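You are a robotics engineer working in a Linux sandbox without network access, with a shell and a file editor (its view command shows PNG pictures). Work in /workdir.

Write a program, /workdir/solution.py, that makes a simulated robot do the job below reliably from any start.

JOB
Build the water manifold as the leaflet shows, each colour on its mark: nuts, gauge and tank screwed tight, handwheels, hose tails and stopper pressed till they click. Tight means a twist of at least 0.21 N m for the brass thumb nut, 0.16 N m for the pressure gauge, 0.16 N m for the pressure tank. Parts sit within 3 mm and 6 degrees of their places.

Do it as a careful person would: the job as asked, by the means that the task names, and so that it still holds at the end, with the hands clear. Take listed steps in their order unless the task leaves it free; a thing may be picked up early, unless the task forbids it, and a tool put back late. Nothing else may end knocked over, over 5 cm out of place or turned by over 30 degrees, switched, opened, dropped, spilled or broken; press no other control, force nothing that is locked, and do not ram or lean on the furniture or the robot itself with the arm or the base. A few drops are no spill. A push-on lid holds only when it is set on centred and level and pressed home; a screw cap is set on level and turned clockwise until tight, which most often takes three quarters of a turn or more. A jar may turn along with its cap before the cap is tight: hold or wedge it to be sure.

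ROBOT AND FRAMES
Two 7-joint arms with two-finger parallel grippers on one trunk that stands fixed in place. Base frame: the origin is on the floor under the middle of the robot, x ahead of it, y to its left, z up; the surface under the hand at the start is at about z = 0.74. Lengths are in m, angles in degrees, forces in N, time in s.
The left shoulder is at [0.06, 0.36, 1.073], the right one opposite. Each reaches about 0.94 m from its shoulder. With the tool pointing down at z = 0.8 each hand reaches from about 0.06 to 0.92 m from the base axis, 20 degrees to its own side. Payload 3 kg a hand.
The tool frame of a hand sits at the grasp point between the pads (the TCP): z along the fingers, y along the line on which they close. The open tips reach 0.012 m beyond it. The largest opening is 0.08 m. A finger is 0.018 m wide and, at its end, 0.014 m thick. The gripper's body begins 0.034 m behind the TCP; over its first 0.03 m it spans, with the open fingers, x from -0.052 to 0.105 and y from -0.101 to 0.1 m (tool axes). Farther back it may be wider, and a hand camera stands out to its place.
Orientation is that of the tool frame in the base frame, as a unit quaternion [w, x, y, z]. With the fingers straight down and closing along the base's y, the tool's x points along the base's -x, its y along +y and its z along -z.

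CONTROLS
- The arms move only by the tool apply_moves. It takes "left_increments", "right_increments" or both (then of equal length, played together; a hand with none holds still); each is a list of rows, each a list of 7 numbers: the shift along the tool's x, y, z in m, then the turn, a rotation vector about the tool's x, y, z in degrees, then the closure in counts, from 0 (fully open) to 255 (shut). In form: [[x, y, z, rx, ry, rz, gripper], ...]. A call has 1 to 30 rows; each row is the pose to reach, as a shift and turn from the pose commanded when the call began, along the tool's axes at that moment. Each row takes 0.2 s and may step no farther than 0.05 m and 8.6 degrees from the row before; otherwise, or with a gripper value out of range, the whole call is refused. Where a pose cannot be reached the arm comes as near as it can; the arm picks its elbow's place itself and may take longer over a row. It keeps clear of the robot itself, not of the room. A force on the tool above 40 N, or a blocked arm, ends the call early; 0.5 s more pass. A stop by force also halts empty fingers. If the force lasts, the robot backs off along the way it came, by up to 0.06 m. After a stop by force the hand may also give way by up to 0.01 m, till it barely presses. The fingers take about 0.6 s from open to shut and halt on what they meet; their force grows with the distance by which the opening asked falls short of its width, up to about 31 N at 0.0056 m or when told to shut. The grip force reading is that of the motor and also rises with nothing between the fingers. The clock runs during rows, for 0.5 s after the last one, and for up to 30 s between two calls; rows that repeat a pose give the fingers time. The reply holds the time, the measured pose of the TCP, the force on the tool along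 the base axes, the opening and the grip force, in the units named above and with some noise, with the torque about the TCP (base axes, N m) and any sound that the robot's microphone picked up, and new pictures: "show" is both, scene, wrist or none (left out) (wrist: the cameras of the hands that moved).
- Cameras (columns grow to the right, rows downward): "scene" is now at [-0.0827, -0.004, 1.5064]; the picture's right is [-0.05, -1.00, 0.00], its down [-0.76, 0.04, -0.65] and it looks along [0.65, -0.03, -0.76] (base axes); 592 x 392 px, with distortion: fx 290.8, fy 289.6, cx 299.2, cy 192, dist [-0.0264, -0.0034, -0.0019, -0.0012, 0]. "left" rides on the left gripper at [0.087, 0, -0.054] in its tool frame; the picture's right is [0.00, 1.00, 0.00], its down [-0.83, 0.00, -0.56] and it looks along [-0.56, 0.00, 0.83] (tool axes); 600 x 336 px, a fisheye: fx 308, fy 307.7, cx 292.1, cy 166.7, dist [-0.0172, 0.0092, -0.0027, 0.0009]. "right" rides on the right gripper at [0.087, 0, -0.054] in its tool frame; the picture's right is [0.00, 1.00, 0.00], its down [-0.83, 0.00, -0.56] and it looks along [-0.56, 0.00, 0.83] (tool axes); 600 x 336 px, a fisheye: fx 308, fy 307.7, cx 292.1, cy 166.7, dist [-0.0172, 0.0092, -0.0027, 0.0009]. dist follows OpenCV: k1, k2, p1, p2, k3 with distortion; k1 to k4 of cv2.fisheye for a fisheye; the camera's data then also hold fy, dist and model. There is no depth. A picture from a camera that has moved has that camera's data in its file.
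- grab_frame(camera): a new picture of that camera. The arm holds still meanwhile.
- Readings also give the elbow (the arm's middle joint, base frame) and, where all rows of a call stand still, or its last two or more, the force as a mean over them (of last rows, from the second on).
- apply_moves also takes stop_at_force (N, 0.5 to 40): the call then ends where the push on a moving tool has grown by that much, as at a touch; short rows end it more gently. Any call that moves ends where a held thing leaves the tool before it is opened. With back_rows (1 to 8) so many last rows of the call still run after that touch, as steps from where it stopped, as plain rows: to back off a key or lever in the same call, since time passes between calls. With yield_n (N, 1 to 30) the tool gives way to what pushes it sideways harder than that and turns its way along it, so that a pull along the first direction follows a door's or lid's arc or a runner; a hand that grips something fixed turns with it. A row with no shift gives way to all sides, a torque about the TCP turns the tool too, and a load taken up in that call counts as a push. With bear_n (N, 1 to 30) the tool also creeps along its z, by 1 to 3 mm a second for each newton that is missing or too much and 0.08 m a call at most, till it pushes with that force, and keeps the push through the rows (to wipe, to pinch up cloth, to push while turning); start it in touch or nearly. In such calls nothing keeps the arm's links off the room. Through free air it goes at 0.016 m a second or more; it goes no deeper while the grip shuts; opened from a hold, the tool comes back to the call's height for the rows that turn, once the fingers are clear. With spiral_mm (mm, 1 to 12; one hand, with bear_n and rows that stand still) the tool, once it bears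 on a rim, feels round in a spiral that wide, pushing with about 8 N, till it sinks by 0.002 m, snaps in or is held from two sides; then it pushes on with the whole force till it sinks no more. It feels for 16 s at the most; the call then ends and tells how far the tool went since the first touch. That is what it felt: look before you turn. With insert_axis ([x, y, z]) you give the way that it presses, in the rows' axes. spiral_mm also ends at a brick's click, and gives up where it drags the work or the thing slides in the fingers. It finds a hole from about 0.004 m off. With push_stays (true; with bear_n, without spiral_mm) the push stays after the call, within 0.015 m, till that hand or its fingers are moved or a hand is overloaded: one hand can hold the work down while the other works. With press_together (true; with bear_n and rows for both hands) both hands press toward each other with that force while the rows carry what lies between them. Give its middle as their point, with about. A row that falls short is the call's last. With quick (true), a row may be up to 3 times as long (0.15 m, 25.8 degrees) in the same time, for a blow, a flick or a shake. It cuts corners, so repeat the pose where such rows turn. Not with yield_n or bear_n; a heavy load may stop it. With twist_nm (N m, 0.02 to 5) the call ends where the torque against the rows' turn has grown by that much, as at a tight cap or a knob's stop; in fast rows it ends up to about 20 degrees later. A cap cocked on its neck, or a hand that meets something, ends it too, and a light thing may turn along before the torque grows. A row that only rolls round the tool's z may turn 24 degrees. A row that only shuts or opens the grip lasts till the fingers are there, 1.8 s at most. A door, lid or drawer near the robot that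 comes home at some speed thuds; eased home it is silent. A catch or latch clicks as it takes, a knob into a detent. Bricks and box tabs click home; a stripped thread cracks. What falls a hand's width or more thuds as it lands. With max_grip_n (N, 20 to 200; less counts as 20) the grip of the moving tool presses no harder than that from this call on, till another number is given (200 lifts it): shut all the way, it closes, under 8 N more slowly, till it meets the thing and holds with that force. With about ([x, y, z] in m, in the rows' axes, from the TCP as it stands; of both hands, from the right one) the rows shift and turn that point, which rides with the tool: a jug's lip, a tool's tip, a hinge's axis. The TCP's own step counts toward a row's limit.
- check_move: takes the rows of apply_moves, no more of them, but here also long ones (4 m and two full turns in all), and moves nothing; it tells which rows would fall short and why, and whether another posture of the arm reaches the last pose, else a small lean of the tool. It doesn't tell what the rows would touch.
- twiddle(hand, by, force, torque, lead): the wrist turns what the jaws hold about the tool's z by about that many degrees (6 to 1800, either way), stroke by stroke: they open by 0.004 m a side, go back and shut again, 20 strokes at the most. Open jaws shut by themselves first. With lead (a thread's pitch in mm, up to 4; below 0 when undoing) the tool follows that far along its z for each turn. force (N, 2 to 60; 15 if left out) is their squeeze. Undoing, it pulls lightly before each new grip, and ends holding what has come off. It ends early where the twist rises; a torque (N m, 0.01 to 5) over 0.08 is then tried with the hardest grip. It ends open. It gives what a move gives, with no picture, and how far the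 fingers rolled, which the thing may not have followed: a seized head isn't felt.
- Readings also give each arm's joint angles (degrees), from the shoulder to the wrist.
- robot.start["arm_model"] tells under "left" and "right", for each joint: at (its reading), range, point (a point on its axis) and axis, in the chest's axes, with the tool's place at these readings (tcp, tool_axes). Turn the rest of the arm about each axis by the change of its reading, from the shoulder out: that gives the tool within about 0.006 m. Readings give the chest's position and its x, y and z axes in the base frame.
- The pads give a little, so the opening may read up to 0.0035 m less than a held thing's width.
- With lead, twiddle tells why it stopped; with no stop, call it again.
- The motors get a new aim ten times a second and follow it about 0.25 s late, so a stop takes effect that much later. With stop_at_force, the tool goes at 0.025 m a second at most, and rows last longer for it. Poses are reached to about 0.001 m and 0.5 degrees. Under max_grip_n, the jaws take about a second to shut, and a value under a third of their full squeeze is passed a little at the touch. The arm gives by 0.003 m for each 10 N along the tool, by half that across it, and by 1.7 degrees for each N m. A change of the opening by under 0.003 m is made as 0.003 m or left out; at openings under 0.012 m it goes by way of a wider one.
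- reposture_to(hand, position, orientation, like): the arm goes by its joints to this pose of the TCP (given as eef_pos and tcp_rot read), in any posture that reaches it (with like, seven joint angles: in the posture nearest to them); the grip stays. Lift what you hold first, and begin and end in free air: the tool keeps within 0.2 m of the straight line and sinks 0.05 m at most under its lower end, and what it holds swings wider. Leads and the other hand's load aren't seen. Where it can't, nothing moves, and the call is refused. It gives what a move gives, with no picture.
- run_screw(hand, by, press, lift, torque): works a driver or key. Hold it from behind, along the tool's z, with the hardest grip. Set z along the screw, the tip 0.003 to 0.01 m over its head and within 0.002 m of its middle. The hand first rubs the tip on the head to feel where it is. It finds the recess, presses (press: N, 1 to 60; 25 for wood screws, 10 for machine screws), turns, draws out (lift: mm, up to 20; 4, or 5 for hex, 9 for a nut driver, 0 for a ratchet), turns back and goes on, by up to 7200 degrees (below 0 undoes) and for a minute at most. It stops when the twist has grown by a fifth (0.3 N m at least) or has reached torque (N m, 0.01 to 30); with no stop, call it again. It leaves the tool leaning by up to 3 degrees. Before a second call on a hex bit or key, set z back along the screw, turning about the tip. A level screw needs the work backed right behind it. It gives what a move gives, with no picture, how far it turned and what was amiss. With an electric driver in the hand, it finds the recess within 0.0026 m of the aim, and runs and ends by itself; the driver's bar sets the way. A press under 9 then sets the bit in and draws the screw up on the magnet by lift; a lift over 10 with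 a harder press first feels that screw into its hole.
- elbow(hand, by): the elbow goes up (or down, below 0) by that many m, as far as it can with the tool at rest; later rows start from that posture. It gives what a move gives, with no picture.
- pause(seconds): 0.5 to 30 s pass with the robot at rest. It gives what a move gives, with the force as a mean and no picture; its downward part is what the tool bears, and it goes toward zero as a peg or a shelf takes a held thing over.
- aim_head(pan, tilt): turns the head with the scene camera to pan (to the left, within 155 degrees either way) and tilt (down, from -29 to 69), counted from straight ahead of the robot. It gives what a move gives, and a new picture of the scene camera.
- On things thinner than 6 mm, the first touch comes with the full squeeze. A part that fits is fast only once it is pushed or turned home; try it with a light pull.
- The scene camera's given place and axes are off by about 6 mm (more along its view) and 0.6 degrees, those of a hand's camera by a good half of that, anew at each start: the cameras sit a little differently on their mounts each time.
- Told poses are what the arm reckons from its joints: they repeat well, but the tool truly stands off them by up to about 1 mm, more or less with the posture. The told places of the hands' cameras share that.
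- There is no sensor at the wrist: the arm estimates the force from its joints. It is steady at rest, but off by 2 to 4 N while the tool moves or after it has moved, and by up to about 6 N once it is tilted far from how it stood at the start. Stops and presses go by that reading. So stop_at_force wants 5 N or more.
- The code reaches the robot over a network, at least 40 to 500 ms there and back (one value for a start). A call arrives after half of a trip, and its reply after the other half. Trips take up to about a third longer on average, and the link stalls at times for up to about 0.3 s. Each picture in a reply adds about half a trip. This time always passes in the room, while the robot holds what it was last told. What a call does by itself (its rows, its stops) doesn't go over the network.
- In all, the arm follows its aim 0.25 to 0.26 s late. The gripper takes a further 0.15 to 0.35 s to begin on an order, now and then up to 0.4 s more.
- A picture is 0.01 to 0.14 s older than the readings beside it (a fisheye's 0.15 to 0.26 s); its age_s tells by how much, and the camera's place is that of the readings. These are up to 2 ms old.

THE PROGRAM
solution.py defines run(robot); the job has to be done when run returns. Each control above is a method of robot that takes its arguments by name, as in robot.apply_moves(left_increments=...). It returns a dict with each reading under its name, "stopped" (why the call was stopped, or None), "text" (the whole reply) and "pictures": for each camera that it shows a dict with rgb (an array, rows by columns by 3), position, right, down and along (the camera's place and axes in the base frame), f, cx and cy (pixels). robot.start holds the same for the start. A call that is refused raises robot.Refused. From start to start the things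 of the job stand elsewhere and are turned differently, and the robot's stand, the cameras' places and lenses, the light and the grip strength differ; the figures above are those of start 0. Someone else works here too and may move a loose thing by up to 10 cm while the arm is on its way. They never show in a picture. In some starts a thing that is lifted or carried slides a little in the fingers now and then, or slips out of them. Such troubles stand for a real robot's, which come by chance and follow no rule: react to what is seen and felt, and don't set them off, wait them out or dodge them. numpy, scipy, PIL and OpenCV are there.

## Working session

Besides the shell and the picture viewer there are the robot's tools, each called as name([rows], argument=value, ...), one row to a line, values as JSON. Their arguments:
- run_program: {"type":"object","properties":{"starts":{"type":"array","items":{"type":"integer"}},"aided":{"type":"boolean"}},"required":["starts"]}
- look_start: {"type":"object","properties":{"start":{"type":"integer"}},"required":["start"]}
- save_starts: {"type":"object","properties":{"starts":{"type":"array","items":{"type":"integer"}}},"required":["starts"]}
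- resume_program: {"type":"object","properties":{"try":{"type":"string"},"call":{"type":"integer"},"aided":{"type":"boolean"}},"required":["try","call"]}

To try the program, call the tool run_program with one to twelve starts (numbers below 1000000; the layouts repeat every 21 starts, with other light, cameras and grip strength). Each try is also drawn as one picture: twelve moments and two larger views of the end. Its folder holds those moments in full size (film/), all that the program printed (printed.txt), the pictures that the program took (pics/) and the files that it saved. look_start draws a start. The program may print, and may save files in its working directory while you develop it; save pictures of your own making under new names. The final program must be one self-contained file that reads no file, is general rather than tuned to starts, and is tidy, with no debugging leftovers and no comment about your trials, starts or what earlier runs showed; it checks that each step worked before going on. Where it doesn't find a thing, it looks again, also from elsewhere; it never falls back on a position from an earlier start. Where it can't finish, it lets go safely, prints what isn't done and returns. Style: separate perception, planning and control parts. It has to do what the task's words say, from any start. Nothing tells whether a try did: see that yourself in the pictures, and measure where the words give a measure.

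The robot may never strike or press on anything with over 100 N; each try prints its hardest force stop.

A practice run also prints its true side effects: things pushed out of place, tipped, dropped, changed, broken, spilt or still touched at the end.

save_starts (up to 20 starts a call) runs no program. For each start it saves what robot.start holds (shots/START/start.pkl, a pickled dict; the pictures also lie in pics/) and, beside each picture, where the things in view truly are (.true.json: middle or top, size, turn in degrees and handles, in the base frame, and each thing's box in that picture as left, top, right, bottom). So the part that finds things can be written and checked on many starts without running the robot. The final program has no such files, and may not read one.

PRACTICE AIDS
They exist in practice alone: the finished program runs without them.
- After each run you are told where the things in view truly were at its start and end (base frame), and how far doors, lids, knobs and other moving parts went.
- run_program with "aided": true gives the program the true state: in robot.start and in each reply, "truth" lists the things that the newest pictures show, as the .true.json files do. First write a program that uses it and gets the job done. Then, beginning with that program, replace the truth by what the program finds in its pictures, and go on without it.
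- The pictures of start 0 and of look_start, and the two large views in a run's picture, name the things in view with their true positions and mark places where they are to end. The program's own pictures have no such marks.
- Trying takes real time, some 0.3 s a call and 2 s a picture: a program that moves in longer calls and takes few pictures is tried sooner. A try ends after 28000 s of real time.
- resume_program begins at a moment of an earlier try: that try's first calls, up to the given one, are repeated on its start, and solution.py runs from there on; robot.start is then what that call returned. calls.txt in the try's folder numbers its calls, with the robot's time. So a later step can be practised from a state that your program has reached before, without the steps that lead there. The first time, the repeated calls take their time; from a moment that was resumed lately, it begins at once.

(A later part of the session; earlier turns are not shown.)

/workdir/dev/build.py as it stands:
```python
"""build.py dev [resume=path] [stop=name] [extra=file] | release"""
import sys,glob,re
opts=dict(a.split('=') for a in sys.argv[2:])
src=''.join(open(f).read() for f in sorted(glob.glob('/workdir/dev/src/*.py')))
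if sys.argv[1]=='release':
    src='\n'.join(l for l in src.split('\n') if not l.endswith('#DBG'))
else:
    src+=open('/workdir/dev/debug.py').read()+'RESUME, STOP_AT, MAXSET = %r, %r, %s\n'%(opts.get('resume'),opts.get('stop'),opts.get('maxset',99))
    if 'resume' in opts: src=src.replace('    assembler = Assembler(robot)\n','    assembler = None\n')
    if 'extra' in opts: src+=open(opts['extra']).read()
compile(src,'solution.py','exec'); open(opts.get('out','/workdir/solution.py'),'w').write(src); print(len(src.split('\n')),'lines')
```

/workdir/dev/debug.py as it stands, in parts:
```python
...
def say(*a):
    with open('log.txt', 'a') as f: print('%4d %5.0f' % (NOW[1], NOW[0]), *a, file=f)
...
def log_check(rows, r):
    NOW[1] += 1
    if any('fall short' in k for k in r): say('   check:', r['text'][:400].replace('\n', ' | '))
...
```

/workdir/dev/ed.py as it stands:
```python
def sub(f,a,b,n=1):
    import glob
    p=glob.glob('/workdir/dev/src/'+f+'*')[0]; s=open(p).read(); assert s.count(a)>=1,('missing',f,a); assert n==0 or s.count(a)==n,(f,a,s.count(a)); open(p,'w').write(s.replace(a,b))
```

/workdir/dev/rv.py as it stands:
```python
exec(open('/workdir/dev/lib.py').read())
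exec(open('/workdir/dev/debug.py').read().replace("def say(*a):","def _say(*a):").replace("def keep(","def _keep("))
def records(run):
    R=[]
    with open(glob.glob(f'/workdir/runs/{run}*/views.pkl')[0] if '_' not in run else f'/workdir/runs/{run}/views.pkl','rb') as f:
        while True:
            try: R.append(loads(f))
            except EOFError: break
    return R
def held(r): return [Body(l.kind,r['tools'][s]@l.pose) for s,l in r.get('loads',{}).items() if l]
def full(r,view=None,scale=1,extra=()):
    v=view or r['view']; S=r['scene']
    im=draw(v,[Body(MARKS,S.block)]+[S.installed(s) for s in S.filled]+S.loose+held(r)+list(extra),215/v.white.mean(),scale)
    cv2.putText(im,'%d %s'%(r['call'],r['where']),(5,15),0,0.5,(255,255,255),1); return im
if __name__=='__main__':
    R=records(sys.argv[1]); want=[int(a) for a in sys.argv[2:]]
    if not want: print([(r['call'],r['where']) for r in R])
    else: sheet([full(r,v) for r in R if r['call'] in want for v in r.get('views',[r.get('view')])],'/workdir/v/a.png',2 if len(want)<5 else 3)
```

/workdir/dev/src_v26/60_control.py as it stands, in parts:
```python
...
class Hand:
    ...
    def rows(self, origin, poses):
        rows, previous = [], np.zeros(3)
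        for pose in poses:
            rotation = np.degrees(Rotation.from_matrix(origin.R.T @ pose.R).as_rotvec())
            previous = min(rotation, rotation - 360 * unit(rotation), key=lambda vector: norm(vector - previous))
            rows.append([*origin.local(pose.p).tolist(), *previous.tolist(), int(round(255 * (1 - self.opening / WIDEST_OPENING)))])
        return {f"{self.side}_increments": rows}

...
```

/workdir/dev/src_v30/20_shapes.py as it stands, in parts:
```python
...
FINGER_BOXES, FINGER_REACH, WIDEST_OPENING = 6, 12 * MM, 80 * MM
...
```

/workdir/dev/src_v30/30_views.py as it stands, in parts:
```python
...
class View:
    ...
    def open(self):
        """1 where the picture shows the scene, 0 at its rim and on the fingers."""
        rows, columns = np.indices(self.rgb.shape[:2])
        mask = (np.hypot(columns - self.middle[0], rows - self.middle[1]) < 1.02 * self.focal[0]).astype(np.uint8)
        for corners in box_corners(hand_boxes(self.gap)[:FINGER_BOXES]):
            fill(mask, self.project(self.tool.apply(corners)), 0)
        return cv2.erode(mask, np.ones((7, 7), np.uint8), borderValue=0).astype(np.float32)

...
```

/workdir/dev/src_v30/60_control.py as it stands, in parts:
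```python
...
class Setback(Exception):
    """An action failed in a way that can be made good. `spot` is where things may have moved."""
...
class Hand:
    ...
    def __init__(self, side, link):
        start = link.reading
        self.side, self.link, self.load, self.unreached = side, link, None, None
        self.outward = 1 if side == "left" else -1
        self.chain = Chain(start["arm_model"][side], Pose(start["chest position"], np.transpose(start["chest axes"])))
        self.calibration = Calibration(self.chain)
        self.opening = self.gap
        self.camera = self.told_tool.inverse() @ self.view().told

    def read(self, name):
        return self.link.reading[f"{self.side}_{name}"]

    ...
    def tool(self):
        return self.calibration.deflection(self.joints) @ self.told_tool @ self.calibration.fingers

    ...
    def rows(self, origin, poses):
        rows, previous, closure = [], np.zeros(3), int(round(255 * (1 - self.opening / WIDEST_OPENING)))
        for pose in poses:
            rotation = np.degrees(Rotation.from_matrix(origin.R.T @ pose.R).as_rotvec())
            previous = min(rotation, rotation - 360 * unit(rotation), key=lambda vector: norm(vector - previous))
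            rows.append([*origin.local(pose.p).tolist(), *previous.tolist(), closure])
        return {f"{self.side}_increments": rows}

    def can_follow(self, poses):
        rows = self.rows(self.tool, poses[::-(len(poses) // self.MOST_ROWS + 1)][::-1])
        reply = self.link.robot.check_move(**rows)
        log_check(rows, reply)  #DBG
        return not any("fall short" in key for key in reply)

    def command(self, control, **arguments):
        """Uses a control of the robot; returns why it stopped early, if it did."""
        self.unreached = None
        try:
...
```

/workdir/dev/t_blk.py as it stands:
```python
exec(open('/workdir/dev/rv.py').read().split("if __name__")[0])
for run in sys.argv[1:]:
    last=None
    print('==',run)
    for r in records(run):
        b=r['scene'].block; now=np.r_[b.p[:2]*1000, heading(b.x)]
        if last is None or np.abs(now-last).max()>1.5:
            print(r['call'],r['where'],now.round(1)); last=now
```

```bash
cd /workdir; awk '$1>=515 && $1<=516' runs/030_start127/calls.log | sed 's/ q \[.*elb \[[^]]*\]//' | cut -c1-600; ls runs/030_start127 runs/030_start127/film | head -60 | tr '\n' ' '; cat runs/030_start127/printed.txt; grep -h "twiddle" runs/0{17,18,23,24,26,27,30}_*/log.txt | sed 's/.*lead.: [0-9.]*} //' | cut -c1-60 | sort | uniq -c | sort -rn | head
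```

```text
515 1162.5 2326 l twiddle 0 {'by': 180, 'force': 25, 'torque': 0.22, 'lead': 1.5000000000000002} [0.609, 0.1576, 0.8401] spin 88.3 tilt 0.5 gap 0.08 F [1.6, -1.4, 1.9] T [0.28, 0.23, 0.02] the force on the tool changed by as much as was asked; the commanded pose is now the measured one ['fingers rolled: 41.0', 'strokes: 1']
516 1176.2 2353 l twiddle 0 {'by': 180, 'force': 25, 'torque': 0.22, 'lead': 1.5000000000000002} [0.6077, 0.1569, 0.8398] spin 85.9 tilt 0.6 gap 0.0614 F [1.1, -2.0, 0.0] T [0.37, 0.2, 0.0] the twist at the wrist rose to the torque asked for ['fingers rolled: 1.0', 'strokes: 2']
runs/030_start127: calls.log calls.txt ckpt_111.pkl ckpt_140.pkl ckpt_214.pkl ckpt_263.pkl ckpt_299.pkl ckpt_331.pkl ckpt_364.pkl ckpt_396.pkl ckpt_417.pkl ckpt_435.pkl ckpt_456.pkl ckpt_46.pkl ckpt_475.pkl ckpt_517.pkl ckpt_64.pkl ckpt_79.pkl ckpt_96.pkl film film.png log.txt pics printed.txt solution.py views.pkl  runs/030_start127/film: 00_0s.png 01_34s.png 02_98s.png 03_141s.png 04_203s.png 05_284s.png 06_443s.png 07_626s.png 08_829s.png 09_968s.png 10_1137s.png 11_1317s.png The manifold is built.
    148 the twist at the wrist rose to the torque asked for ['finger
     13  ['fingers rolled: 180.0', 'strokes: 2']
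      8  ['fingers rolled: 180.0', 'strokes: 3']
      3  ['fingers rolled: 180.0', 'strokes: 4']
      1 the force on the tool changed by as much as was asked; the c
      1  ['fingers rolled: 180.0', 'strokes: 5']
```

```bash
cd /workdir; export OMP_NUM_THREADS=1; python3 dev/rv.py 030_start127 497 517 546 559; grep -H "twiddle" runs/0{17,18,23,24,26,27,30}_*/log.txt | grep -v "rose to the torque" | sed 's/.*runs.//' | cut -c1-260 | sed "s/'by': 180, 'force': 25, //" | head -40
```

```text
017_start5/log.txt: 215   457    > twiddle {'torque': 0.27, 'lead': 1.0499999999999998}  ['fingers rolled: 180.0', 'strokes: 2']
017_start5/log.txt: 216   476    > twiddle {'torque': 0.27, 'lead': 1.0499999999999998}  ['fingers rolled: 180.0', 'strokes: 3']
017_start5/log.txt: 217   494    > twiddle {'torque': 0.27, 'lead': 1.0499999999999998}  ['fingers rolled: 180.0', 'strokes: 3']
017_start6/log.txt: 185   418    > twiddle {'torque': 0.27, 'lead': 1.0499999999999998}  ['fingers rolled: 180.0', 'strokes: 2']
017_start8/log.txt: 184   399    > twiddle {'torque': 0.27, 'lead': 1.0499999999999998}  ['fingers rolled: 180.0', 'strokes: 3']
017_start8/log.txt: 599  1356    > twiddle {'torque': 0.22, 'lead': 1.5000000000000002}  ['fingers rolled: 180.0', 'strokes: 2']
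017_start8/log.txt: 600  1376    > twiddle {'torque': 0.22, 'lead': 1.5000000000000002}  ['fingers rolled: 180.0', 'strokes: 3']
017_start8/log.txt: 601  1396    > twiddle {'torque': 0.22, 'lead': 1.5000000000000002}  ['fingers rolled: 180.0', 'strokes: 3']
017_start8/log.txt: 602  1416    > twiddle {'torque': 0.2, 'lead': 1.5000000000000002}  ['fingers rolled: 180.0', 'strokes: 3']
017_start8/log.txt: 603  1436    > twiddle {'torque': 0.18, 'lead': 1.5000000000000002}  ['fingers rolled: 180.0', 'strokes: 3']
017_start9/log.txt: 266   708    > twiddle {'torque': 0.27, 'lead': 1.0499999999999998}  ['fingers rolled: 180.0', 'strokes: 2']
018_start19/log.txt: 191   438    > twiddle {'torque': 0.27, 'lead': 1.0499999999999998}  ['fingers rolled: 180.0', 'strokes: 2']
018_start3/log.txt: 217   491    > twiddle {'torque': 0.27, 'lead': 1.0499999999999998}  ['fingers rolled: 180.0', 'strokes: 4']
018_start5/log.txt: 171   345    > twiddle {'torque': 0.27, 'lead': 1.0499999999999998}  ['fingers rolled: 180.0', 'strokes: 2']
023_start25/log.txt: 241   539    > twiddle {'torque': 0.27, 'lead': 1.0499999999999998}  ['fingers rolled: 180.0', 'strokes: 4']
023_start44/log.txt: 217   479    > twiddle {'torque': 0.27, 'lead': 1.0499999999999998}  ['fingers rolled: 180.0', 'strokes: 2']
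026_start100/log.txt: 213   450    > twiddle {'torque': 0.27, 'lead': 1.0499999999999998}  ['fingers rolled: 180.0', 'strokes: 2']
026_start89/log.txt: 176   361    > twiddle {'torque': 0.27, 'lead': 1.0499999999999998}  ['fingers rolled: 180.0', 'strokes: 2']
026_start91/log.txt: 188   393    > twiddle {'torque': 0.27, 'lead': 1.0499999999999998}  ['fingers rolled: 180.0', 'strokes: 2']
026_start93/log.txt: 177   378    > twiddle {'torque': 0.27, 'lead': 1.0499999999999998}  ['fingers rolled: 180.0', 'strokes: 2']
026_start95/log.txt: 276   568    > twiddle {'torque': 0.27, 'lead': 1.0499999999999998}  ['fingers rolled: 180.0', 'strokes: 4']
027_start111/log.txt: 194   417    > twiddle {'torque': 0.27, 'lead': 1.0499999999999998}  ['fingers rolled: 180.0', 'strokes: 2']
027_start111/log.txt: 249   599    > twiddle {'torque': 0.27, 'lead': 1.0499999999999998}  ['fingers rolled: 180.0', 'strokes: 5']
027_start112/log.txt: 187   394    > twiddle {'torque': 0.27, 'lead': 1.0499999999999998}  ['fingers rolled: 180.0', 'strokes: 2']
030_start127/log.txt: 515  1162    > twiddle {'torque': 0.22, 'lead': 1.5000000000000002} the force on the tool changed by as much as was asked; the commanded pose is now the measured one ['fingers rolled: 41.0', 'strokes: 1']
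030_start129/log.txt: 235   565    > twiddle {'torque': 0.27, 'lead': 1.0499999999999998}  ['fingers rolled: 180.0', 'strokes: 3']
```

View /workdir/v/a.png

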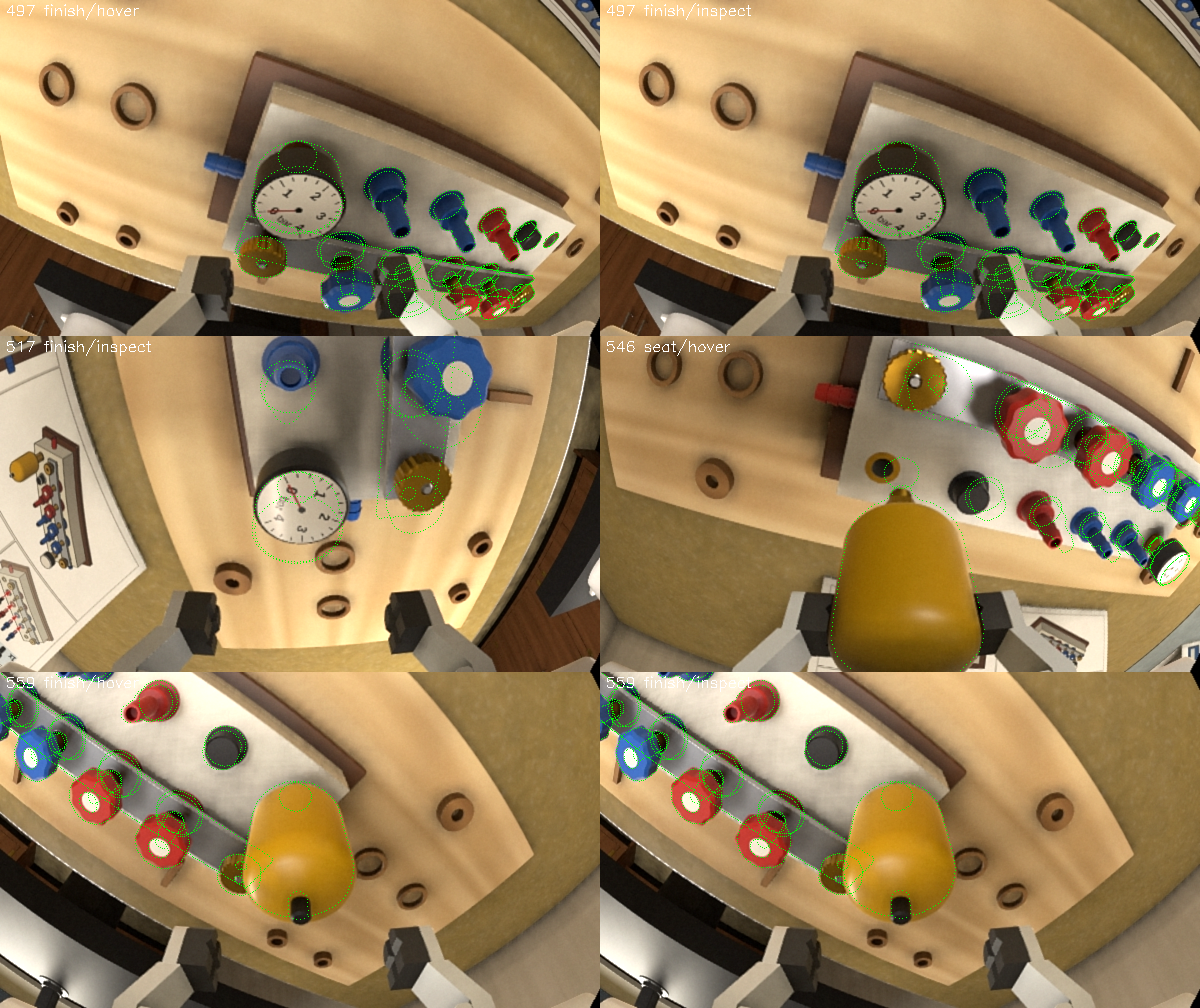

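```bash
cd /workdir; awk '$1>=596 && $1<=625' runs/017_start8/log.txt | cut -c1-220 | sed "s/'by': 180, 'force': 25, //"; for r in runs/0{23,24,26,27,30}_*; do echo -n "$(basename $r): "; awk '/=====/{k=$5} /twiddle/{match($0,/rolled: [0-9.]+/); s=substr($0,RSTART+8,RLENGTH-10); match($0,/strokes: [0-9]+/); t=substr($0,RSTART+9,RLENGTH-9); printf "%s %s/%s; ", k, s, t}' $r/log.txt; echo; done
```

```text
 599  1356    > twiddle {'torque': 0.22, 'lead': 1.5000000000000002}  ['fingers rolled: 180.0', 'strokes: 2']
 600  1376    > twiddle {'torque': 0.22, 'lead': 1.5000000000000002}  ['fingers rolled: 180.0', 'strokes: 3']
 601  1396    > twiddle {'torque': 0.22, 'lead': 1.5000000000000002}  ['fingers rolled: 180.0', 'strokes: 3']
 602  1416    > twiddle {'torque': 0.2, 'lead': 1.5000000000000002}  ['fingers rolled: 180.0', 'strokes: 3']
 603  1436    > twiddle {'torque': 0.18, 'lead': 1.5000000000000002}  ['fingers rolled: 180.0', 'strokes: 3']
 604  1438 block ag 1.00 n 41 [-0.97 -0.34  0.18] -0.09
 604  1438 slot pressure tank at +134 mm along the block ag 0.82 n 122 share 0.83 [ 0.05 -0.07  0.36]
 604  1438 aim L  (0.485 -0.143 0.874) spin -110 tilt 0 open 60 cost 5
 606  1440 block ag 0.92 n 33 [ 0.4   0.22 -0.21] -0.05
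 606  1440 slot pressure tank at +134 mm along the block ag 0.76 n 114 share 0.84 [-0.  -0.1 -0.5]
 612  1465    > twiddle {'torque': 0.22, 'lead': 1.5000000000000002} the twist at the wrist rose to the torque asked for ['fingers rolled: 64.0', 'strokes: 3']
 613  1467 block ag 1.00 n 36 [-1.21 -0.12  0.  ] -0.05
 613  1467 slot pressure tank at +134 mm along the block ag 0.64 n 94 share 0.82 [ 0.27  0.12 -0.16]
023_start22: nut 63/3; nut 64/3; gauge 41/2; tank 64/3; 
023_start25: nut 87/3; nut 180/4; nut 172/8; gauge 42/2; tank 111/3; 
023_start28: 
023_start32: nut 86/3; nut 143/5; gauge 41/2; tank 41/2; 
023_start44: nut 87/3; nut 180/2; nut 80/4; gauge 64/3; tank 64/3; 
023_start73: nut 108/3; nut 64/3; gauge 31/2; tank 41/2; 
024_start49: nut 49/2; nut 64/3; gauge 42/2; tank 42/2; 
024_start55: nut 87/3; nut 87/3; gauge 42/2; tank 64/3; 
024_start56: nut 87/3; nut 87/3; gauge 64/3; tank 42/2; 
024_start57: nut 48/2; nut 87/3; gauge 41/2; tank 135/3; 
024_start61: nut 87/3; nut 87/3; gauge 41/2; tank 42/2; 
024_start79: nut 111/3; nut 87/3; gauge 42/2; tank 41/2; 
026_start100: nut 180/2; nut 2/2; nut 87/3; 
026_start89: nut 180/2; nut 90/4; nut 111/3; gauge 87/3; tank 87/3; 
026_start91: nut 180/2; nut 96/4; nut 63/3; gauge 42/2; tank 64/3; 
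026_start93: nut 180/2; nut 1/2; nut 87/3; gauge 64/3; tank 64/3; 
026_start95: nut 180/4; nut 81/4; nut 87/3; gauge 41/2; tank 41/2; 
026_start99: nut 55/2; nut 144/5; gauge 64/3; tank 111/3; 
027_start111: nut 180/2; nut 2/2; nut 180/5; nut 2/2; gauge 42/2; tank 63/3; 
027_start112: nut 180/2; nut 1/2; nut 64/3; gauge 41/2; tank 63/3; 
027_start113: nut 87/3; nut 87/3; gauge 64/3; tank 64/3; 
027_start114: nut 41/2; nut 85/3; gauge 64/3; tank 63/3; 
027_start117: nut 49/2; nut 111/3; 
027_start121: nut 125/3; nut 87/3; gauge 64/3; tank 135/3; 
030_start126: nut 86/3; nut 86/3; gauge 42/2; tank 64/3; 
030_start127: nut 112/3; nut 87/3; gauge 41/1; gauge 1/2; tank 42/2; 
030_start128: nut 87/3; nut 64/3; gauge 42/2; tank 64/3; 
030_start129: nut 87/3; nut 180/3; nut 149/6; gauge 64/3; tank 64/3; 
030_start130: nut 87/3; nut 87/3; gauge 42/2; tank 42/2; 
030_start131: 
```

```bash
cd /workdir; for r in runs/0{26,27,30}_*; do awk -v r=$(basename $r) '/=====/{k=$5} /rose to the torque/{w=1;next} w==1&&/block ag/{b=$0; sub(/.*block /,"",b); w=2; next} w==2&&/slot /{s=$0; sub(/.*block /,"",s); print r,k,b,"|",s; w=0}' $r/log.txt; done | grep -v " nut " | cut -c1-170; grep -n "def follow_block" -A32 dev/src/40_scene.py
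```

```text
026_start89 gauge ag 1.00 n 100 [0.52 0.01 0.09] 0.07 | ag 0.60 n 99 share 0.97 [-0.02 -0.16  0.48]
026_start89 tank ag 0.88 n 138 [ 0.48 -0.42  0.61] -0.02 | ag 0.77 n 111 share 0.91 [-0.03  0.08 -0.76]
026_start91 gauge ag 0.80 n 35 [-1.94 -0.24  0.1 ] 0.06 | ag 0.71 n 117 share 0.95 [ 0.1  -0.09  0.57]
026_start91 tank ag 0.84 n 70 [ 0.26 -1.93  0.35] -0.17 | ag 0.86 n 121 share 0.80 [-0.3   0.03  0.22]
026_start93 gauge ag 0.78 n 98 [-0.83  1.36  0.07] 0.27 | ag 0.80 n 132 share 0.91 [0.02 0.12 1.19]
026_start93 tank ag 0.74 n 57 [ 0.04 -0.39  0.08] -0.02 | ag 0.78 n 112 share 0.83 [-0.55 -0.12 -0.53]
026_start95 gauge ag 0.92 n 58 [ 0.3   0.96 -0.1 ] 0.2 | ag 0.66 n 108 share 0.94 [ 0.01 -0.09  1.25]
026_start95 tank ag 0.92 n 128 [0.74 0.52 0.16] -0.08 | ag 0.66 n 96 share 0.73 [ 0.01  0.2  -0.49]
026_start99 gauge ag 0.78 n 29 [-0.56  0.3  -0.58] 0.12 | ag 0.71 n 116 share 0.81 [0.17 0.2  1.34]
026_start99 tank ag 0.90 n 85 [ 1.01 -0.4   0.16] 0.07 | ag 0.82 n 107 share 0.76 [-0.24 -0.07 -1.01]
027_start111 gauge ag 0.60 n 121 [-1.28  0.81  0.34] -0.39 | ag 0.37 n 61 share 0.51 [0.01 0.06 0.98]
027_start111 tank ag 0.79 n 167 [-1.06  1.44 -0.13] 0.34 | ag 0.68 n 89 share 0.83 [ 0.04 -0.04  0.57]
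027_start112 gauge ag 0.93 n 43 [ 0.57 -0.13  0.05] -0.05 | ag 0.70 n 115 share 0.93 [ 0.08 -0.09  1.41]
027_start112 tank ag 0.86 n 64 [ 0.7  -0.93 -0.37] 0.05 | ag 0.78 n 107 share 0.79 [-0.15  0.09  0.61]
027_start113 gauge ag 0.77 n 98 [-0.43  0.51 -0.76] 0.49 | ag 0.74 n 121 share 0.94 [-0.01  0.09  0.69]
027_start113 tank ag 1.00 n 45 [-0.72  0.73  0.79] -0.18 | ag 0.85 n 122 share 0.93 [-0.07 -0.05 -0.19]
027_start114 gauge ag 0.72 n 100 [0.75 0.97 0.42] -0.01 | ag 0.71 n 116 share 0.87 [-0.07 -0.04  1.48]
027_start114 tank ag 0.66 n 59 [ 0.09 -1.85  0.56] 0.17 | ag 0.91 n 133 share 0.92 [-0.29  0.24  0.32]
027_start121 gauge ag 0.78 n 43 [-0.46  0.39 -0.12] 0.4 | ag 0.72 n 118 share 0.91 [0.03 0.16 0.19]
027_start121 tank ag 0.84 n 66 [-0.17  0.43  0.02] -0.02 | ag 0.92 n 134 share 0.89 [-0.74  0.05 -0.27]
030_start126 gauge ag 0.88 n 45 [-0.15 -0.38 -0.79] 0.06 | ag 0.66 n 108 share 0.97 [ 0.01 -0.04  1.  ]
030_start126 tank ag 1.00 n 52 [-0.65  0.31  0.53] -0.03 | ag 0.66 n 96 share 0.78 [ 0.17  0.03 -0.29]
030_start127 gauge ag 0.55 n 33 [ -2.08 -12.06  -0.28] 0.03 | ag 0.09 n 15 share 0.35 [ 0.07 -0.03 -5.99]
030_start127 tank ag 0.86 n 138 [-0.13 -0.15  0.89] 0.0 | ag 0.82 n 120 share 0.89 [ 0.06  0.25 -0.5 ]
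030_start128 gauge ag 0.69 n 55 [-0.3  -0.85 -0.47] 0.03 | ag 0.30 n 50 share 0.58 [ 0.07 -0.06  0.45]
030_start128 tank ag 0.81 n 105 [-0.42  0.12  0.07] 0.09 | ag 0.86 n 113 share 0.83 [ 0.13  0.03 -0.01]
030_start129 gauge ag 0.75 n 114 [-0.53 -0.08 -0.7 ] 0.14 | ag 0.79 n 130 share 0.92 [-0.16 -0.14  0.91]
030_start129 tank ag 1.00 n 113 [-0.24 -0.37  0.09] 0.03 | ag 0.94 n 136 share 0.90 [ 0.09  0.12 -0.82]
030_start130 gauge ag 1.00 n 51 [0.23 0.4  0.32] 0.04 | ag 0.69 n 113 share 0.95 [ 0.11 -0.12  1.44]
030_start130 tank ag 0.88 n 186 [-0.09 -0.28 -0.01] -0.07 | ag 0.74 n 105 share 0.80 [ 0.05 -0.11  0.27]
371:def follow_block(scene, views, held=()):
372-    """Brings the block's pose up to date; false if the views show that its marks are not about where they were."""
373-    fit = fit_marks(scene, scene.block, views, NUDGED, held)
374-    say("block ag %.2f n %d" % (fit.agreement, fit.support), (fit.body.pose.p - scene.block.p) / MM, round(wrap(heading(fit.body.pose.x) - heading(scene.block.x)), 2))  #DBG
375-    if found := fit.support > 3 + fit.shown / 2:
376-        scene.block = fit.body.pose
377-    return found or fit.shown < 20
378-
379-
380-def see_slot(slot, views, scene):
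381-    """How well the views bear out that the slot holds its part, from -1 to 1, and how far above its seat that is."""
382-    seated = scene.installed(slot)
383-    others = [scene.installed(other) for other in scene.filled if (other.x, other.y) != (slot.x, slot.y)]
384-    starts = [Body(seated.kind, seated.pose.shifted(proud * UP))
385-              for proud in np.arange(0, slot.kind.lodged - slot.kind.seated, 6 * MM)]
386-    start = max(starts, key=lambda start: sum(share_in(view, start, others) for view in views))
387-    fit = fit_pose(start, views, (10, 6, 4, 2, 2), IN_SLOT, others=others)
388-    share = np.mean([share_in(view, fit.body, others) for view in views])
389-    say("slot", str(slot), "ag %.2f n %d share %.2f" % (fit.agreement, fit.support, share), (fit.body.pose.p - seated.pose.p) / MM)  #DBG
390-    return share, fit.body.pose.p[2] - seated.pose.p[2]
```

```bash
cd /workdir; python3 - <<'E'
exec(open('/workdir/dev/ed.py').read())
sub('60', """        rows, previous, closure = [], np.zeros(3), int(round(255 * (1 - self.opening / WIDEST_OPENING)))
""", """        rows, previous = [], np.zeros(3)
        closure = int(round(255 * np.clip(1 - self.opening / WIDEST_OPENING, 0, 1)))
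""")
sub('60', """        reply = self.link.robot.check_move(**rows)
        log_check(rows, reply)  #DBG
""", """        try:
            reply = self.link.robot.check_move(**rows)
        except self.link.robot.Refused:
            say("REFUSED check", sys.exception())  #DBG
            return False
        log_check(rows, reply)  #DBG
""")
sub('60', """        self.opening = self.gap
        return "rose to the torque" in stopped
""", """        self.opening = self.gap
        if stopped and "rose to the torque" not in stopped:
            raise Setback(self, "the tightening was broken off", self.tool.p)
        return bool(stopped)
""")
E
grep -n "def sub" -A12 dev/ed.py; sed -n 1,140p dev/src/50_planning.py
```

```text
1:def sub(f,a,b,n=1):
2-    import glob
3-    p=glob.glob('/workdir/dev/src/'+f+'*')[0]; s=open(p).read(); assert s.count(a)>=1,('missing',f,a); assert n==0 or s.count(a)==n,(f,a,s.count(a)); open(p,'w').write(s.replace(a,b))


# ======================================================================================
# Planning: grips, hand-overs, resting places and routes (costs are in seconds)
# ======================================================================================

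LEAST_ROOM, AMPLE_ROOM, TRAVEL_ROOM = 2 * MM, 7 * MM, 15 * MM
FENCE = 0.59               # how far the hands may go to either side of the board's middle
ARM_FENCE = 0.48           # and how far the elbows and wrists may
MIDDLE_LANE = 0.33         # within this distance a hand can turn as it likes
FOREARM_RADIUS, FOREARM_ROOM = 56 * MM, 25 * MM
RAISING_SWIVEL = -30       # brings the elbow inward and the forearm's thick end up
FOLDED = 0.303             # with the wrist any nearer to the shoulder's axis, the elbow is at its end
HOVER = 70 * MM
ROW_SHIFT, ROW_TURN, ROW_ROLL = 45 * MM, 8.0, 23.0
FIRST_STROKE = 170         # degrees by which a tippy part is screwed in before the hand lets go
HAND_OVER_COST, EDGE_ON_COST, SET_DOWN_COST = 20, 35, 60

# By how many mm a grip is raised, by how many more the fingertips may be stopped by what lies beneath, and the cost.
GRIP_DEPTHS = ((0, 0, 0), (2, 0, 0.4), (4, 0, 1.6), (6, 0, 3.6), (7.5, 0, 5.6), (9, 0, 8), (9, 2.5, 70))
GRIP_SLACKS = ((16, 0), (9, 3), (5, 8))   # by how many mm the fingers open wider than the part, and the cost

# Where a hand looks, ahead of the block and outward from it, at what height, and with what spin, distance and lean.
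SURVEY_STATIONS = (
    (-0.01, 0, BLOCK_TOP, 0, 0.28, 0), (0, 0.02, BLOCK_TOP, -80, 0.26, 0), (0, 0.06, BLOCK_TOP, 80, 0.28, 10),
    (0, 0.04, BLOCK_TOP, 0, 0.22, 25), (-0.13, 0.05, BOARD_TOP, 0, 0.28, 25), (-0.10, 0.32, BOARD_TOP, 0, 0.28, 25),
    (0.04, 0.32, BOARD_TOP, 0, 0.28, 10), (0.17, 0.32, BOARD_TOP, 0, 0.3, 0), (0.18, 0.08, BOARD_TOP, 0, 0.3, 0))


@dataclass
class Load:
    """A held part: its pose in the tool frame, and its width between the fingers."""
    kind: Kind
    pose: Pose
    width: float
    doubtful: bool = False     # whether it has proved to be somewhere else

    @property
    def box(self):
        return box_round(self.pose.apply(self.kind.skin))

    @property
    def is_edge_on(self):
        """Whether the hand's camera sees it so much from the side that it cannot tell where its axis is."""
        return self.pose.z[0] < -0.2


@dataclass
class Aim:
    """A pose for a hand and the opening of its fingers there."""
    hand: "Hand"
    tool: Pose
    opening: float
    cost: float = 0.0
    load: Load = None          # what the hand will hold once it shuts there
    body: Body = None          # the loose part that this is
    swivel: float = 0.0        # of the upper arm
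    forearm: np.ndarray = None

    def dearer(self, cost, **changes):
        return replace(self, cost=self.cost + cost, **changes)


def cheapest(aims):
    return min(filter(None, aims), key=lambda aim: aim.cost, default=None)


def first_found(results):
    return next(filter(None, results), None)


def swept_hand(opening):
    """The room that the hand needs to come and go along its own axis."""
    boxes = hand_boxes(opening)
    boxes[:, 2, 0] = boxes[:, 2, 0].min() - HOVER
    return boxes


def gripping_hand(width, opening):
    """The boxes of an open hand, and those of its fingers when they are shut on this width."""
    return np.vstack([hand_boxes(width)[:FINGER_BOXES], hand_boxes(opening)])


@cache
def hand_skin(width, opening):
    return np.vstack([cuboid(GREY, *box / MM, spacing=5 if i < 2 * FINGER_BOXES else 12).skin
                      for i, box in enumerate(gripping_hand(width, opening))])


def box_distance(points, boxes):
    """The least distance between the points and the boxes; zero if a point lies inside."""
    squares = np.zeros((len(boxes), len(points)))
    for values, (low, high) in zip(points.T, boxes.transpose(1, 2, 0)[..., None]):
        squares += (values - np.minimum(np.maximum(values, low), high)) ** 2
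    return np.sqrt(squares.min(initial=1))


class Obstacles:
    """Everything on the bench, as points."""

    def __init__(self, scene, *without):
        self.scene = scene
        self.points = np.vstack([body.skin for body in scene.bodies(*without) + [Body(BOARD_RIM, scene.board)]])

    @property
    def standing(self):
        return self.points[self.points[:, 2] > BOARD_TOP + MM]

    def room(self, tool, boxes, fence=FENCE):
        """How far boxes in the tool frame stay off everything. The floor is known best, so its gap counts more."""
        corners = tool.apply(box_corners(boxes).reshape(-1, 3))
        fenced = corners[(corners[:, 2] < 1.05) | (np.abs(corners[:, 1]) > 0.55)]
        bounds = min((corners[:, 2] - self.scene.floor(corners)).min(),
                     fence - np.abs(self.scene.board.local(fenced)[:, 0]).max(initial=0))
        if bounds < 0:
            return bounds
        near = ((self.points > corners.min(0) - TRAVEL_ROOM) & (self.points < corners.max(0) + TRAVEL_ROOM)).all(1)
        return min(3 * bounds, box_distance(tool.local(self.points[near]), boxes), TRAVEL_ROOM)

    def forearm_room(self, centres):
        """How far a forearm through these points stays off everything."""
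        lowest = centres[:, 2].min()
        near = self.points[self.points[:, 2] > lowest - FOREARM_RADIUS - FOREARM_ROOM]
        return min(cdist(centres, near).min(initial=lowest - BOARD_TOP) - FOREARM_RADIUS, FOREARM_ROOM)


def lies_on(upper, lower):
    if norm(upper.centre - lower.centre) > upper.kind.radius + lower.kind.radius:
        return False
    above, below = np.nonzero(cdist(upper.skin[:, :2], lower.skin[:, :2]) < 2 * MM)
    return len(above) > 20 and (upper.skin[above, 2] - lower.skin[below, 2]).mean() > 4 * MM


def plate_grips(pose):
    for roll, shift in itertools.product((0, -7, 7, -12, 12), (0, -52, 52)):
        yield pose.apply([shift * MM, 0, 6 * MM]), turn(pose.x, roll) @ -pose.z, turn(pose.x, roll) @ pose.y, 32


def side_grips(body):
    pose = body.pose
```

```bash
cd /workdir; cp -r dev/src dev/src_v31; python3 dev/build.py dev maxset=14; python3 -c "import ast;ast.parse(open('solution.py').read())"
```

```text
2599 lines
```

run_program(starts=[131,136,137,139,140,141], aided=true)

```text
start 131: the program ran to its end; ended at 1180 s after 561 calls; force stops 0; side effects: none; picture: runs/031_start131/film.png
truly, at the start (base frame, m): manifold block middle [0.515, 0.012, 0.789], turned -90.0 degrees; valve cartridge middle [0.315, -0.167, 0.77], turned -7.0 degrees; valve cartridge middle [0.635, -0.365, 0.779], turned -65.0 degrees; valve cartridge middle [0.649, 0.417, 0.779], turned 75.0 degrees; valve cartridge middle [0.377, 0.214, 0.779], turned -101.0 degrees; keeper plate middle [0.385, 0.012, 0.759], turned -90.0 degrees; valve handwheel middle [0.461, -0.415, 0.753], turned 71.0 degrees; hose tail middle [0.348, -0.331, 0.759], turned -5.0 degrees; valve handwheel middle [0.311, -0.262, 0.748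], turned 87.0 degrees; hose tail middle [0.314, -0.385, 0.751], turned 129.0 degrees; valve handwheel middle [0.396, 0.404, 0.756], turned 123.0 degrees; hose tail middle [0.32, 0.085, 0.751], turned 116.0 degrees; valve handwheel middle [0.543, 0.422, 0.756], turned -1.0 degrees; blanking stopper middle [0.538, 0.294, 0.758], turned -137.0 degrees; brass thumb nut middle [0.553, 0.362, 0.757], turned 111.0 degrees; brass thumb nut middle [0.418, -0.347, 0.757], turned -3.0 degrees
truly, at the end (base frame, m): manifold block middle [0.511, 0.009, 0.789], turned -90.0 degrees; valve cartridge middle [0.484, 0.086, 0.805], turned 2.0 degrees; keeper plate middle [0.484, 0.009, 0.809], turned -90.0 degrees; valve handwheel middle [0.484, 0.035, 0.835], turned -168.0 degrees; hose tail middle [0.543, 0.087, 0.806], turned 159.0 degrees; valve handwheel middle [0.484, 0.086, 0.835], turned 112.0 degrees; hose tail middle [0.543, 0.036, 0.806], turned 75.0 degrees; valve handwheel middle [0.484, -0.07, 0.835], turned 77.0 degrees; hose tail middle [0.543, -0.017, 0.806], turned 138.0 degrees; valve handwheel middle [0.483, -0.017, 0.835], turned -49.0 degrees; blanking stopper middle [0.543, -0.069, 0.794], turned -156.0 degrees; brass thumb nut middle [0.483, 0.143, 0.82], turned 101.0 degrees; brass thumb nut middle [0.483, -0.125, 0.82], turned 83.0 degrees; pressure gauge middle [0.543, 0.143, 0.812], turned 144.0 degrees; pressure tank middle [0.543, -0.125, 0.843], turned -147.0 degrees
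The manifold is built.

start 136: the program ran to its end; ended at 1362 s after 613 calls; force stops 0; side effects: none; picture: runs/031_start136/film.png
truly, at the start (base frame, m): manifold block middle [0.555, -0.06, 0.789], turned -90.0 degrees; valve cartridge middle [0.641, -0.523, 0.755], turned -13.0 degrees; valve cartridge middle [0.413, -0.475, 0.779], turned 35.0 degrees; valve cartridge middle [0.517, 0.394, 0.756], turned -14.0 degrees; valve cartridge middle [0.584, 0.315, 0.779], turned 150.0 degrees; keeper plate middle [0.425, -0.06, 0.759], turned -90.0 degrees; valve handwheel middle [0.4, -0.257, 0.756], turned 47.0 degrees; hose tail middle [0.578, -0.345, 0.759], turned -112.0 degrees; valve handwheel middle [0.359, -0.128, 0.75], turned -8.0 degrees; hose tail middle [0.357, -0.337, 0.75], turned 173.0 degrees; valve handwheel middle [0.358, -0.008, 0.748], turned -12.0 degrees; hose tail middle [0.413, 0.32, 0.76], turned -59.0 degrees; valve handwheel middle [0.643, 0.33, 0.756], turned 156.0 degrees; blanking stopper middle [0.49, 0.198, 0.758], turned 152.0 degrees; brass thumb nut middle [0.394, 0.131, 0.757], turned 37.0 degrees; brass thumb nut middle [0.715, -0.478, 0.75], turned -48.0 degrees
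truly, at the end (base frame, m): manifold block middle [0.547, -0.058, 0.789], turned -90.0 degrees; valve cartridge middle [0.519, -0.032, 0.805], turned 53.0 degrees; valve cartridge middle [0.519, 0.021, 0.805], turned 80.0 degrees; valve cartridge middle [0.519, -0.135, 0.805], turned -108.0 degrees; valve cartridge middle [0.519, -0.083, 0.805], turned 106.0 degrees; keeper plate middle [0.519, -0.059, 0.809], turned -90.0 degrees; valve handwheel middle [0.519, 0.021, 0.835], turned 69.0 degrees; hose tail middle [0.579, 0.02, 0.806], turned -168.0 degrees; valve handwheel middle [0.519, -0.032, 0.835], turned -57.0 degrees; hose tail middle [0.579, -0.032, 0.806], turned -52.0 degrees; valve handwheel middle [0.519, -0.083, 0.835], turned -59.0 degrees; hose tail middle [0.579, -0.084, 0.806], turned 144.0 degrees; valve handwheel middle [0.519, -0.135, 0.835], turned 120.0 degrees; blanking stopper middle [0.579, -0.136, 0.794], turned 133.0 degrees; brass thumb nut middle [0.518, 0.076, 0.82], turned 45.0 degrees; brass thumb nut middle [0.52, -0.192, 0.82], turned -80.0 degrees
The manifold is built.

start 137: the program ran to its end; ended at 1265 s after 547 calls; force stops 0; side effects: none; picture: runs/031_start137/film.png
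truly, at the start (base frame, m): manifold block middle [0.505, -0.11, 0.789], turned -90.0 degrees; valve cartridge middle [0.583, -0.513, 0.779], turned 73.0 degrees; valve cartridge middle [0.481, -0.503, 0.779], turned -154.0 degrees; valve cartridge middle [0.436, 0.132, 0.779], turned -14.0 degrees; valve cartridge middle [0.377, 0.307, 0.779], turned -37.0 degrees; keeper plate middle [0.375, -0.11, 0.759], turned -90.0 degrees; valve handwheel middle [0.309, -0.325, 0.75], turned 15.0 degrees; hose tail middle [0.538, -0.504, 0.759], turned 110.0 degrees; valve handwheel middle [0.422, -0.459, 0.756], turned 90.0 degrees; hose tail middle [0.399, -0.387, 0.759], turned 124.0 degrees; valve handwheel middle [0.438, 0.304, 0.756], turned -170.0 degrees; hose tail middle [0.523, 0.325, 0.752], turned 28.0 degrees; valve handwheel middle [0.569, 0.224, 0.756], turned -79.0 degrees; blanking stopper middle [0.621, 0.295, 0.758], turned 80.0 degrees; brass thumb nut middle [0.345, 0.245, 0.757], turned -47.0 degrees; brass thumb nut middle [0.362, -0.503, 0.757], turned -48.0 degrees
truly, at the end (base frame, m): manifold block middle [0.5, -0.106, 0.789], turned -90.0 degrees; valve cartridge middle [0.472, -0.079, 0.805], turned 110.0 degrees; valve cartridge middle [0.472, -0.028, 0.805], turned -97.0 degrees; valve cartridge middle [0.471, -0.131, 0.805], turned -30.0 degrees; valve cartridge middle [0.471, -0.184, 0.805], turned -74.0 degrees; keeper plate middle [0.472, -0.106, 0.809], turned -91.0 degrees; valve handwheel middle [0.472, -0.079, 0.835], turned 58.0 degrees; hose tail middle [0.532, -0.08, 0.806], turned -167.0 degrees; valve handwheel middle [0.472, -0.028, 0.835], turned -150.0 degrees; hose tail middle [0.533, -0.028, 0.806], turned -179.0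 degrees; valve handwheel middle [0.471, -0.184, 0.835], turned 125.0 degrees; hose tail middle [0.532, -0.132, 0.806], turned 138.0 degrees; valve handwheel middle [0.471, -0.131, 0.835], turned -102.0 degrees; blanking stopper middle [0.531, -0.184, 0.794], turned 145.0 degrees; brass thumb nut middle [0.471, -0.239, 0.82], turned -96.0 degrees; brass thumb nut middle [0.473, 0.029, 0.82], turned -50.0 degrees
The manifold is built.

start 139: the program ran to its end; ended at 1152 s after 525 calls; force stops 0; side effects: none; picture: runs/031_start139/film.png
truly, at the start (base frame, m): manifold block middle [0.597, -0.152, 0.789], turned 80.0 degrees; valve cartridge middle [0.464, -0.57, 0.779], turned 163.0 degrees; valve cartridge middle [0.552, -0.444, 0.779], turned -165.0 degrees; valve cartridge middle [0.404, 0.111, 0.779], turned -147.0 degrees; valve cartridge middle [0.688, 0.276, 0.77], turned 85.0 degrees; keeper plate middle [0.425, -0.16, 0.759], turned -90.0 degrees; valve handwheel middle [0.557, -0.535, 0.756], turned 66.0 degrees; hose tail middle [0.523, -0.489, 0.759], turned -174.0 degrees; valve handwheel middle [0.397, -0.359, 0.756], turned 140.0 degrees; hose tail middle [0.381, -0.547, 0.759], turned -112.0 degrees; valve handwheel middle [0.361, -0.002, 0.751], turned -23.0 degrees; hose tail middle [0.487, 0.239, 0.76], turned -33.0 degrees; valve handwheel middle [0.411, 0.237, 0.756], turned -111.0 degrees; blanking stopper middle [0.71, 0.196, 0.754], turned 31.0 degrees; brass thumb nut middle [0.617, 0.159, 0.757], turned 106.0 degrees; brass thumb nut middle [0.61, -0.562, 0.757], turned -168.0 degrees
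truly, at the end (base frame, m): manifold block middle [0.597, -0.153, 0.789], turned 80.0 degrees; valve cartridge middle [0.62, -0.183, 0.805], turned -155.0 degrees; valve cartridge middle [0.612, -0.235, 0.805], turned -156.0 degrees; valve cartridge middle [0.629, -0.132, 0.805], turned -128.0 degrees; keeper plate middle [0.625, -0.157, 0.809], turned -100.0 degrees; valve handwheel middle [0.612, -0.235, 0.835], turned 91.0 degrees; hose tail middle [0.561, -0.173, 0.806], turned -172.0 degrees; valve handwheel middle [0.62, -0.183, 0.835], turned 93.0 degrees; hose tail middle [0.552, -0.224, 0.806], turned 177.0 degrees; valve handwheel middle [0.638, -0.08, 0.835], turned 59.0 degrees; hose tail middle [0.569, -0.122, 0.806], turned 146.0 degrees; valve handwheel middle [0.629, -0.132, 0.835], turned -136.0 degrees; blanking stopper middle [0.578, -0.07, 0.794], turned 115.0 degrees; brass thumb nut middle [0.646, -0.025, 0.82], turned 93.0 degrees; brass thumb nut middle [0.602, -0.289, 0.82], turned -101.0 degrees; pressure gauge middle [0.543, -0.28, 0.812], turned -91.0 degrees
The manifold is built.

start 140: the program ran to its end; ended at 1196 s after 547 calls; force stops 0; side effects: none; picture: runs/031_start140/film.png
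truly, at the start (base frame, m): manifold block middle [0.455, -0.01, 0.789], turned -90.0 degrees; valve cartridge middle [0.403, -0.447, 0.77], turned 165.0 degrees; valve cartridge middle [0.278, -0.419, 0.779], turned -98.0 degrees; valve cartridge middle [0.66, 0.379, 0.755], turned 89.0 degrees; valve cartridge middle [0.486, 0.368, 0.779], turned 26.0 degrees; keeper plate middle [0.325, -0.01, 0.759], turned -90.0 degrees; valve handwheel middle [0.413, -0.364, 0.756], turned 87.0 degrees; hose tail middle [0.321, -0.209, 0.759], turned -128.0 degrees; valve handwheel middle [0.616, -0.415, 0.752], turned 19.0 degrees; hose tail middle [0.479, -0.404, 0.76], turned 82.0 degrees; valve handwheel middle [0.33, 0.265, 0.756], turned -64.0 degrees; hose tail middle [0.308, 0.191, 0.76], turned -88.0 degrees; valve handwheel middle [0.358, 0.387, 0.756], turned 160.0 degrees; blanking stopper middle [0.535, 0.447, 0.749], turned -10.0 degrees; brass thumb nut middle [0.55, 0.392, 0.757], turned 32.0 degrees; brass thumb nut middle [0.564, -0.327, 0.757], turned -123.0 degrees
truly, at the end (base frame, m): manifold block middle [0.456, -0.011, 0.789], turned -90.0 degrees; valve cartridge middle [0.428, 0.067, 0.805], turned -148.0 degrees; valve cartridge middle [0.429, 0.015, 0.805], turned 106.0 degrees; valve cartridge middle [0.428, -0.037, 0.805], turned 0.0 degrees; keeper plate middle [0.428, -0.01, 0.809], turned -90.0 degrees; valve handwheel middle [0.428, 0.067, 0.835], turned -164.0 degrees; hose tail middle [0.488, 0.016, 0.806], turned 174.0 degrees; valve handwheel middle [0.429, 0.015, 0.835], turned 76.0 degrees; hose tail middle [0.488, 0.068, 0.806], turned -146.0 degrees; valve handwheel middle [0.428, -0.037, 0.835], turned -85.0 degrees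; hose tail middle [0.488, -0.036, 0.806], turned -139.0 degrees; valve handwheel middle [0.428, -0.088, 0.835], turned -49.0 degrees; blanking stopper middle [0.488, -0.088, 0.794], turned 179.0 degrees; brass thumb nut middle [0.428, 0.123, 0.82], turned -55.0 degrees; brass thumb nut middle [0.428, -0.145, 0.82], turned -123.0 degrees; pressure gauge middle [0.488, 0.124, 0.812], turned 112.0 degrees
The manifold is built.

start 141: the program ran to its end; ended at 1293 s after 566 calls; force stops 0; side effects: none; picture: runs/031_start141/film.png
truly, at the start (base frame, m): manifold block middle [0.507, -0.154, 0.789], turned -89.0 degrees; valve cartridge middle [0.386, -0.343, 0.779], turned 96.0 degrees; valve cartridge middle [0.543, -0.467, 0.779], turned 82.0 degrees; valve cartridge middle [0.413, 0.244, 0.779], turned -84.0 degrees; valve cartridge middle [0.407, 0.11, 0.779], turned -8.0 degrees; keeper plate middle [0.377, -0.156, 0.759], turned -89.0 degrees; valve handwheel middle [0.352, -0.537, 0.756], turned -4.0 degrees; hose tail middle [0.472, -0.536, 0.759], turned 110.0 degrees; valve handwheel middle [0.544, -0.532, 0.756], turned 116.0 degrees; hose tail middle [0.793, -0.498, 0.751], turned -177.0 degrees; valve handwheel middle [0.319, -0.078, 0.753], turned -129.0 degrees; hose tail middle [0.37, 0.254, 0.76], turned -52.0 degrees; valve handwheel middle [0.525, 0.246, 0.756], turned -73.0 degrees; blanking stopper middle [0.609, 0.25, 0.758], turned 56.0 degrees; brass thumb nut middle [0.464, 0.091, 0.757], turned -40.0 degrees; brass thumb nut middle [0.314, -0.37, 0.748], turned 142.0 degrees
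truly, at the end (base frame, m): manifold block middle [0.504, -0.151, 0.789], turned -89.0 degrees; valve cartridge middle [0.475, -0.074, 0.805], turned 127.0 degrees; keeper plate middle [0.476, -0.152, 0.809], turned -89.0 degrees; valve handwheel middle [0.476, -0.126, 0.835], turned 31.0 degrees; hose tail middle [0.535, -0.073, 0.806], turned -172.0 degrees; valve handwheel middle [0.475, -0.074, 0.835], turned -126.0 degrees; hose tail middle [0.536, -0.124, 0.806], turned 28.0 degrees; valve handwheel middle [0.478, -0.23, 0.835], turned -48.0 degrees; hose tail middle [0.537, -0.176, 0.806], turned 112.0 degrees; valve handwheel middle [0.477, -0.178, 0.835], turned -94.0 degrees; blanking stopper middle [0.537, -0.228, 0.794], turned 148.0 degrees; brass thumb nut middle [0.474, -0.018, 0.82], turned -18.0 degrees; brass thumb nut middle [0.478, -0.285, 0.82], turned 65.0 degrees; pressure gauge middle [0.534, -0.017, 0.812], turned 24.0 degrees; pressure tank middle [0.538, -0.284, 0.843], turned -57.0 degrees
The manifold is built.
```

```bash
cd /workdir; export OMP_NUM_THREADS=1; for r in runs/031_*; do echo == $r; grep -E "SETBACK|leant|out of reach|REFUSED" $r/log.txt | cut -c1-170 | head -12; done; python3 dev/t_blk.py 031_start131 031_start136 031_start137 031_start139 031_start140 031_start141
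```

```text
== runs/031_start131
== runs/031_start136
 114   211 REFUSED the robot refused a move: it found no way there; nothing moved
 114   211 REFUSED the robot refused a move: it found no way there; nothing moved
 163   299 SETBACK the thumb nut slipped out of the hand
== runs/031_start137
== runs/031_start139
== runs/031_start140
== runs/031_start141
 276   630 SETBACK the blue hose tail slipped out of the hand
== 031_start131
46 survey [516.2  11.4 -90. ]
192 finish/hover [513.6  11.5 -89.1]
253 finish/hover [515.8   9.2 -89.3]
361 advance/seat [513.9  10.1 -89.3]
479 seat/line_up [516.8  10.3 -88.8]
507 finish/inspect [514.5  10.2 -88.8]
534 line_up/stand_beside [513.    9.8 -88.9]
559 finish/inspect [510.7   8.9 -89.8]
== 031_start136
46 survey [555.1 -56.8 -89.8]
216 finish/inspect [552.5 -54.9 -89.2]
269 finish/inspect [551.5 -56.5 -89.2]
344 seat/line_up [550.9 -54.8 -89.2]
594 finish/inspect [548.9 -55.7 -89.2]
609 finish/inspect [547.2 -55.3 -89.6]
== 031_start137
47 survey [ 507.1 -108.3  -89.7]
180 finish/inspect [ 507.3 -105.9  -89.6]
204 finish/inspect [ 505.4 -106.5  -89.7]
470 line_up/stand_beside [ 506.3 -108.1  -90.1]
495 finish/inspect [ 504.9 -106.   -89.7]
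520 line_up/stand_beside [ 502.9 -105.8  -89.7]
545 finish/inspect [ 500.8 -104.4  -90.2]
== 031_start139
46 survey [ 594.8 -150.6   80.1]
180 finish/inspect [ 594.9 -152.4   80.1]
== 031_start140
46 survey [458.1  -9.7 -90.1]
== 031_start141
47 survey [ 508.6 -151.1  -89. ]
183 finish/inspect [ 507.9 -149.4  -88.9]
540 seat/line_up [ 507.1 -147.5  -88.9]
```

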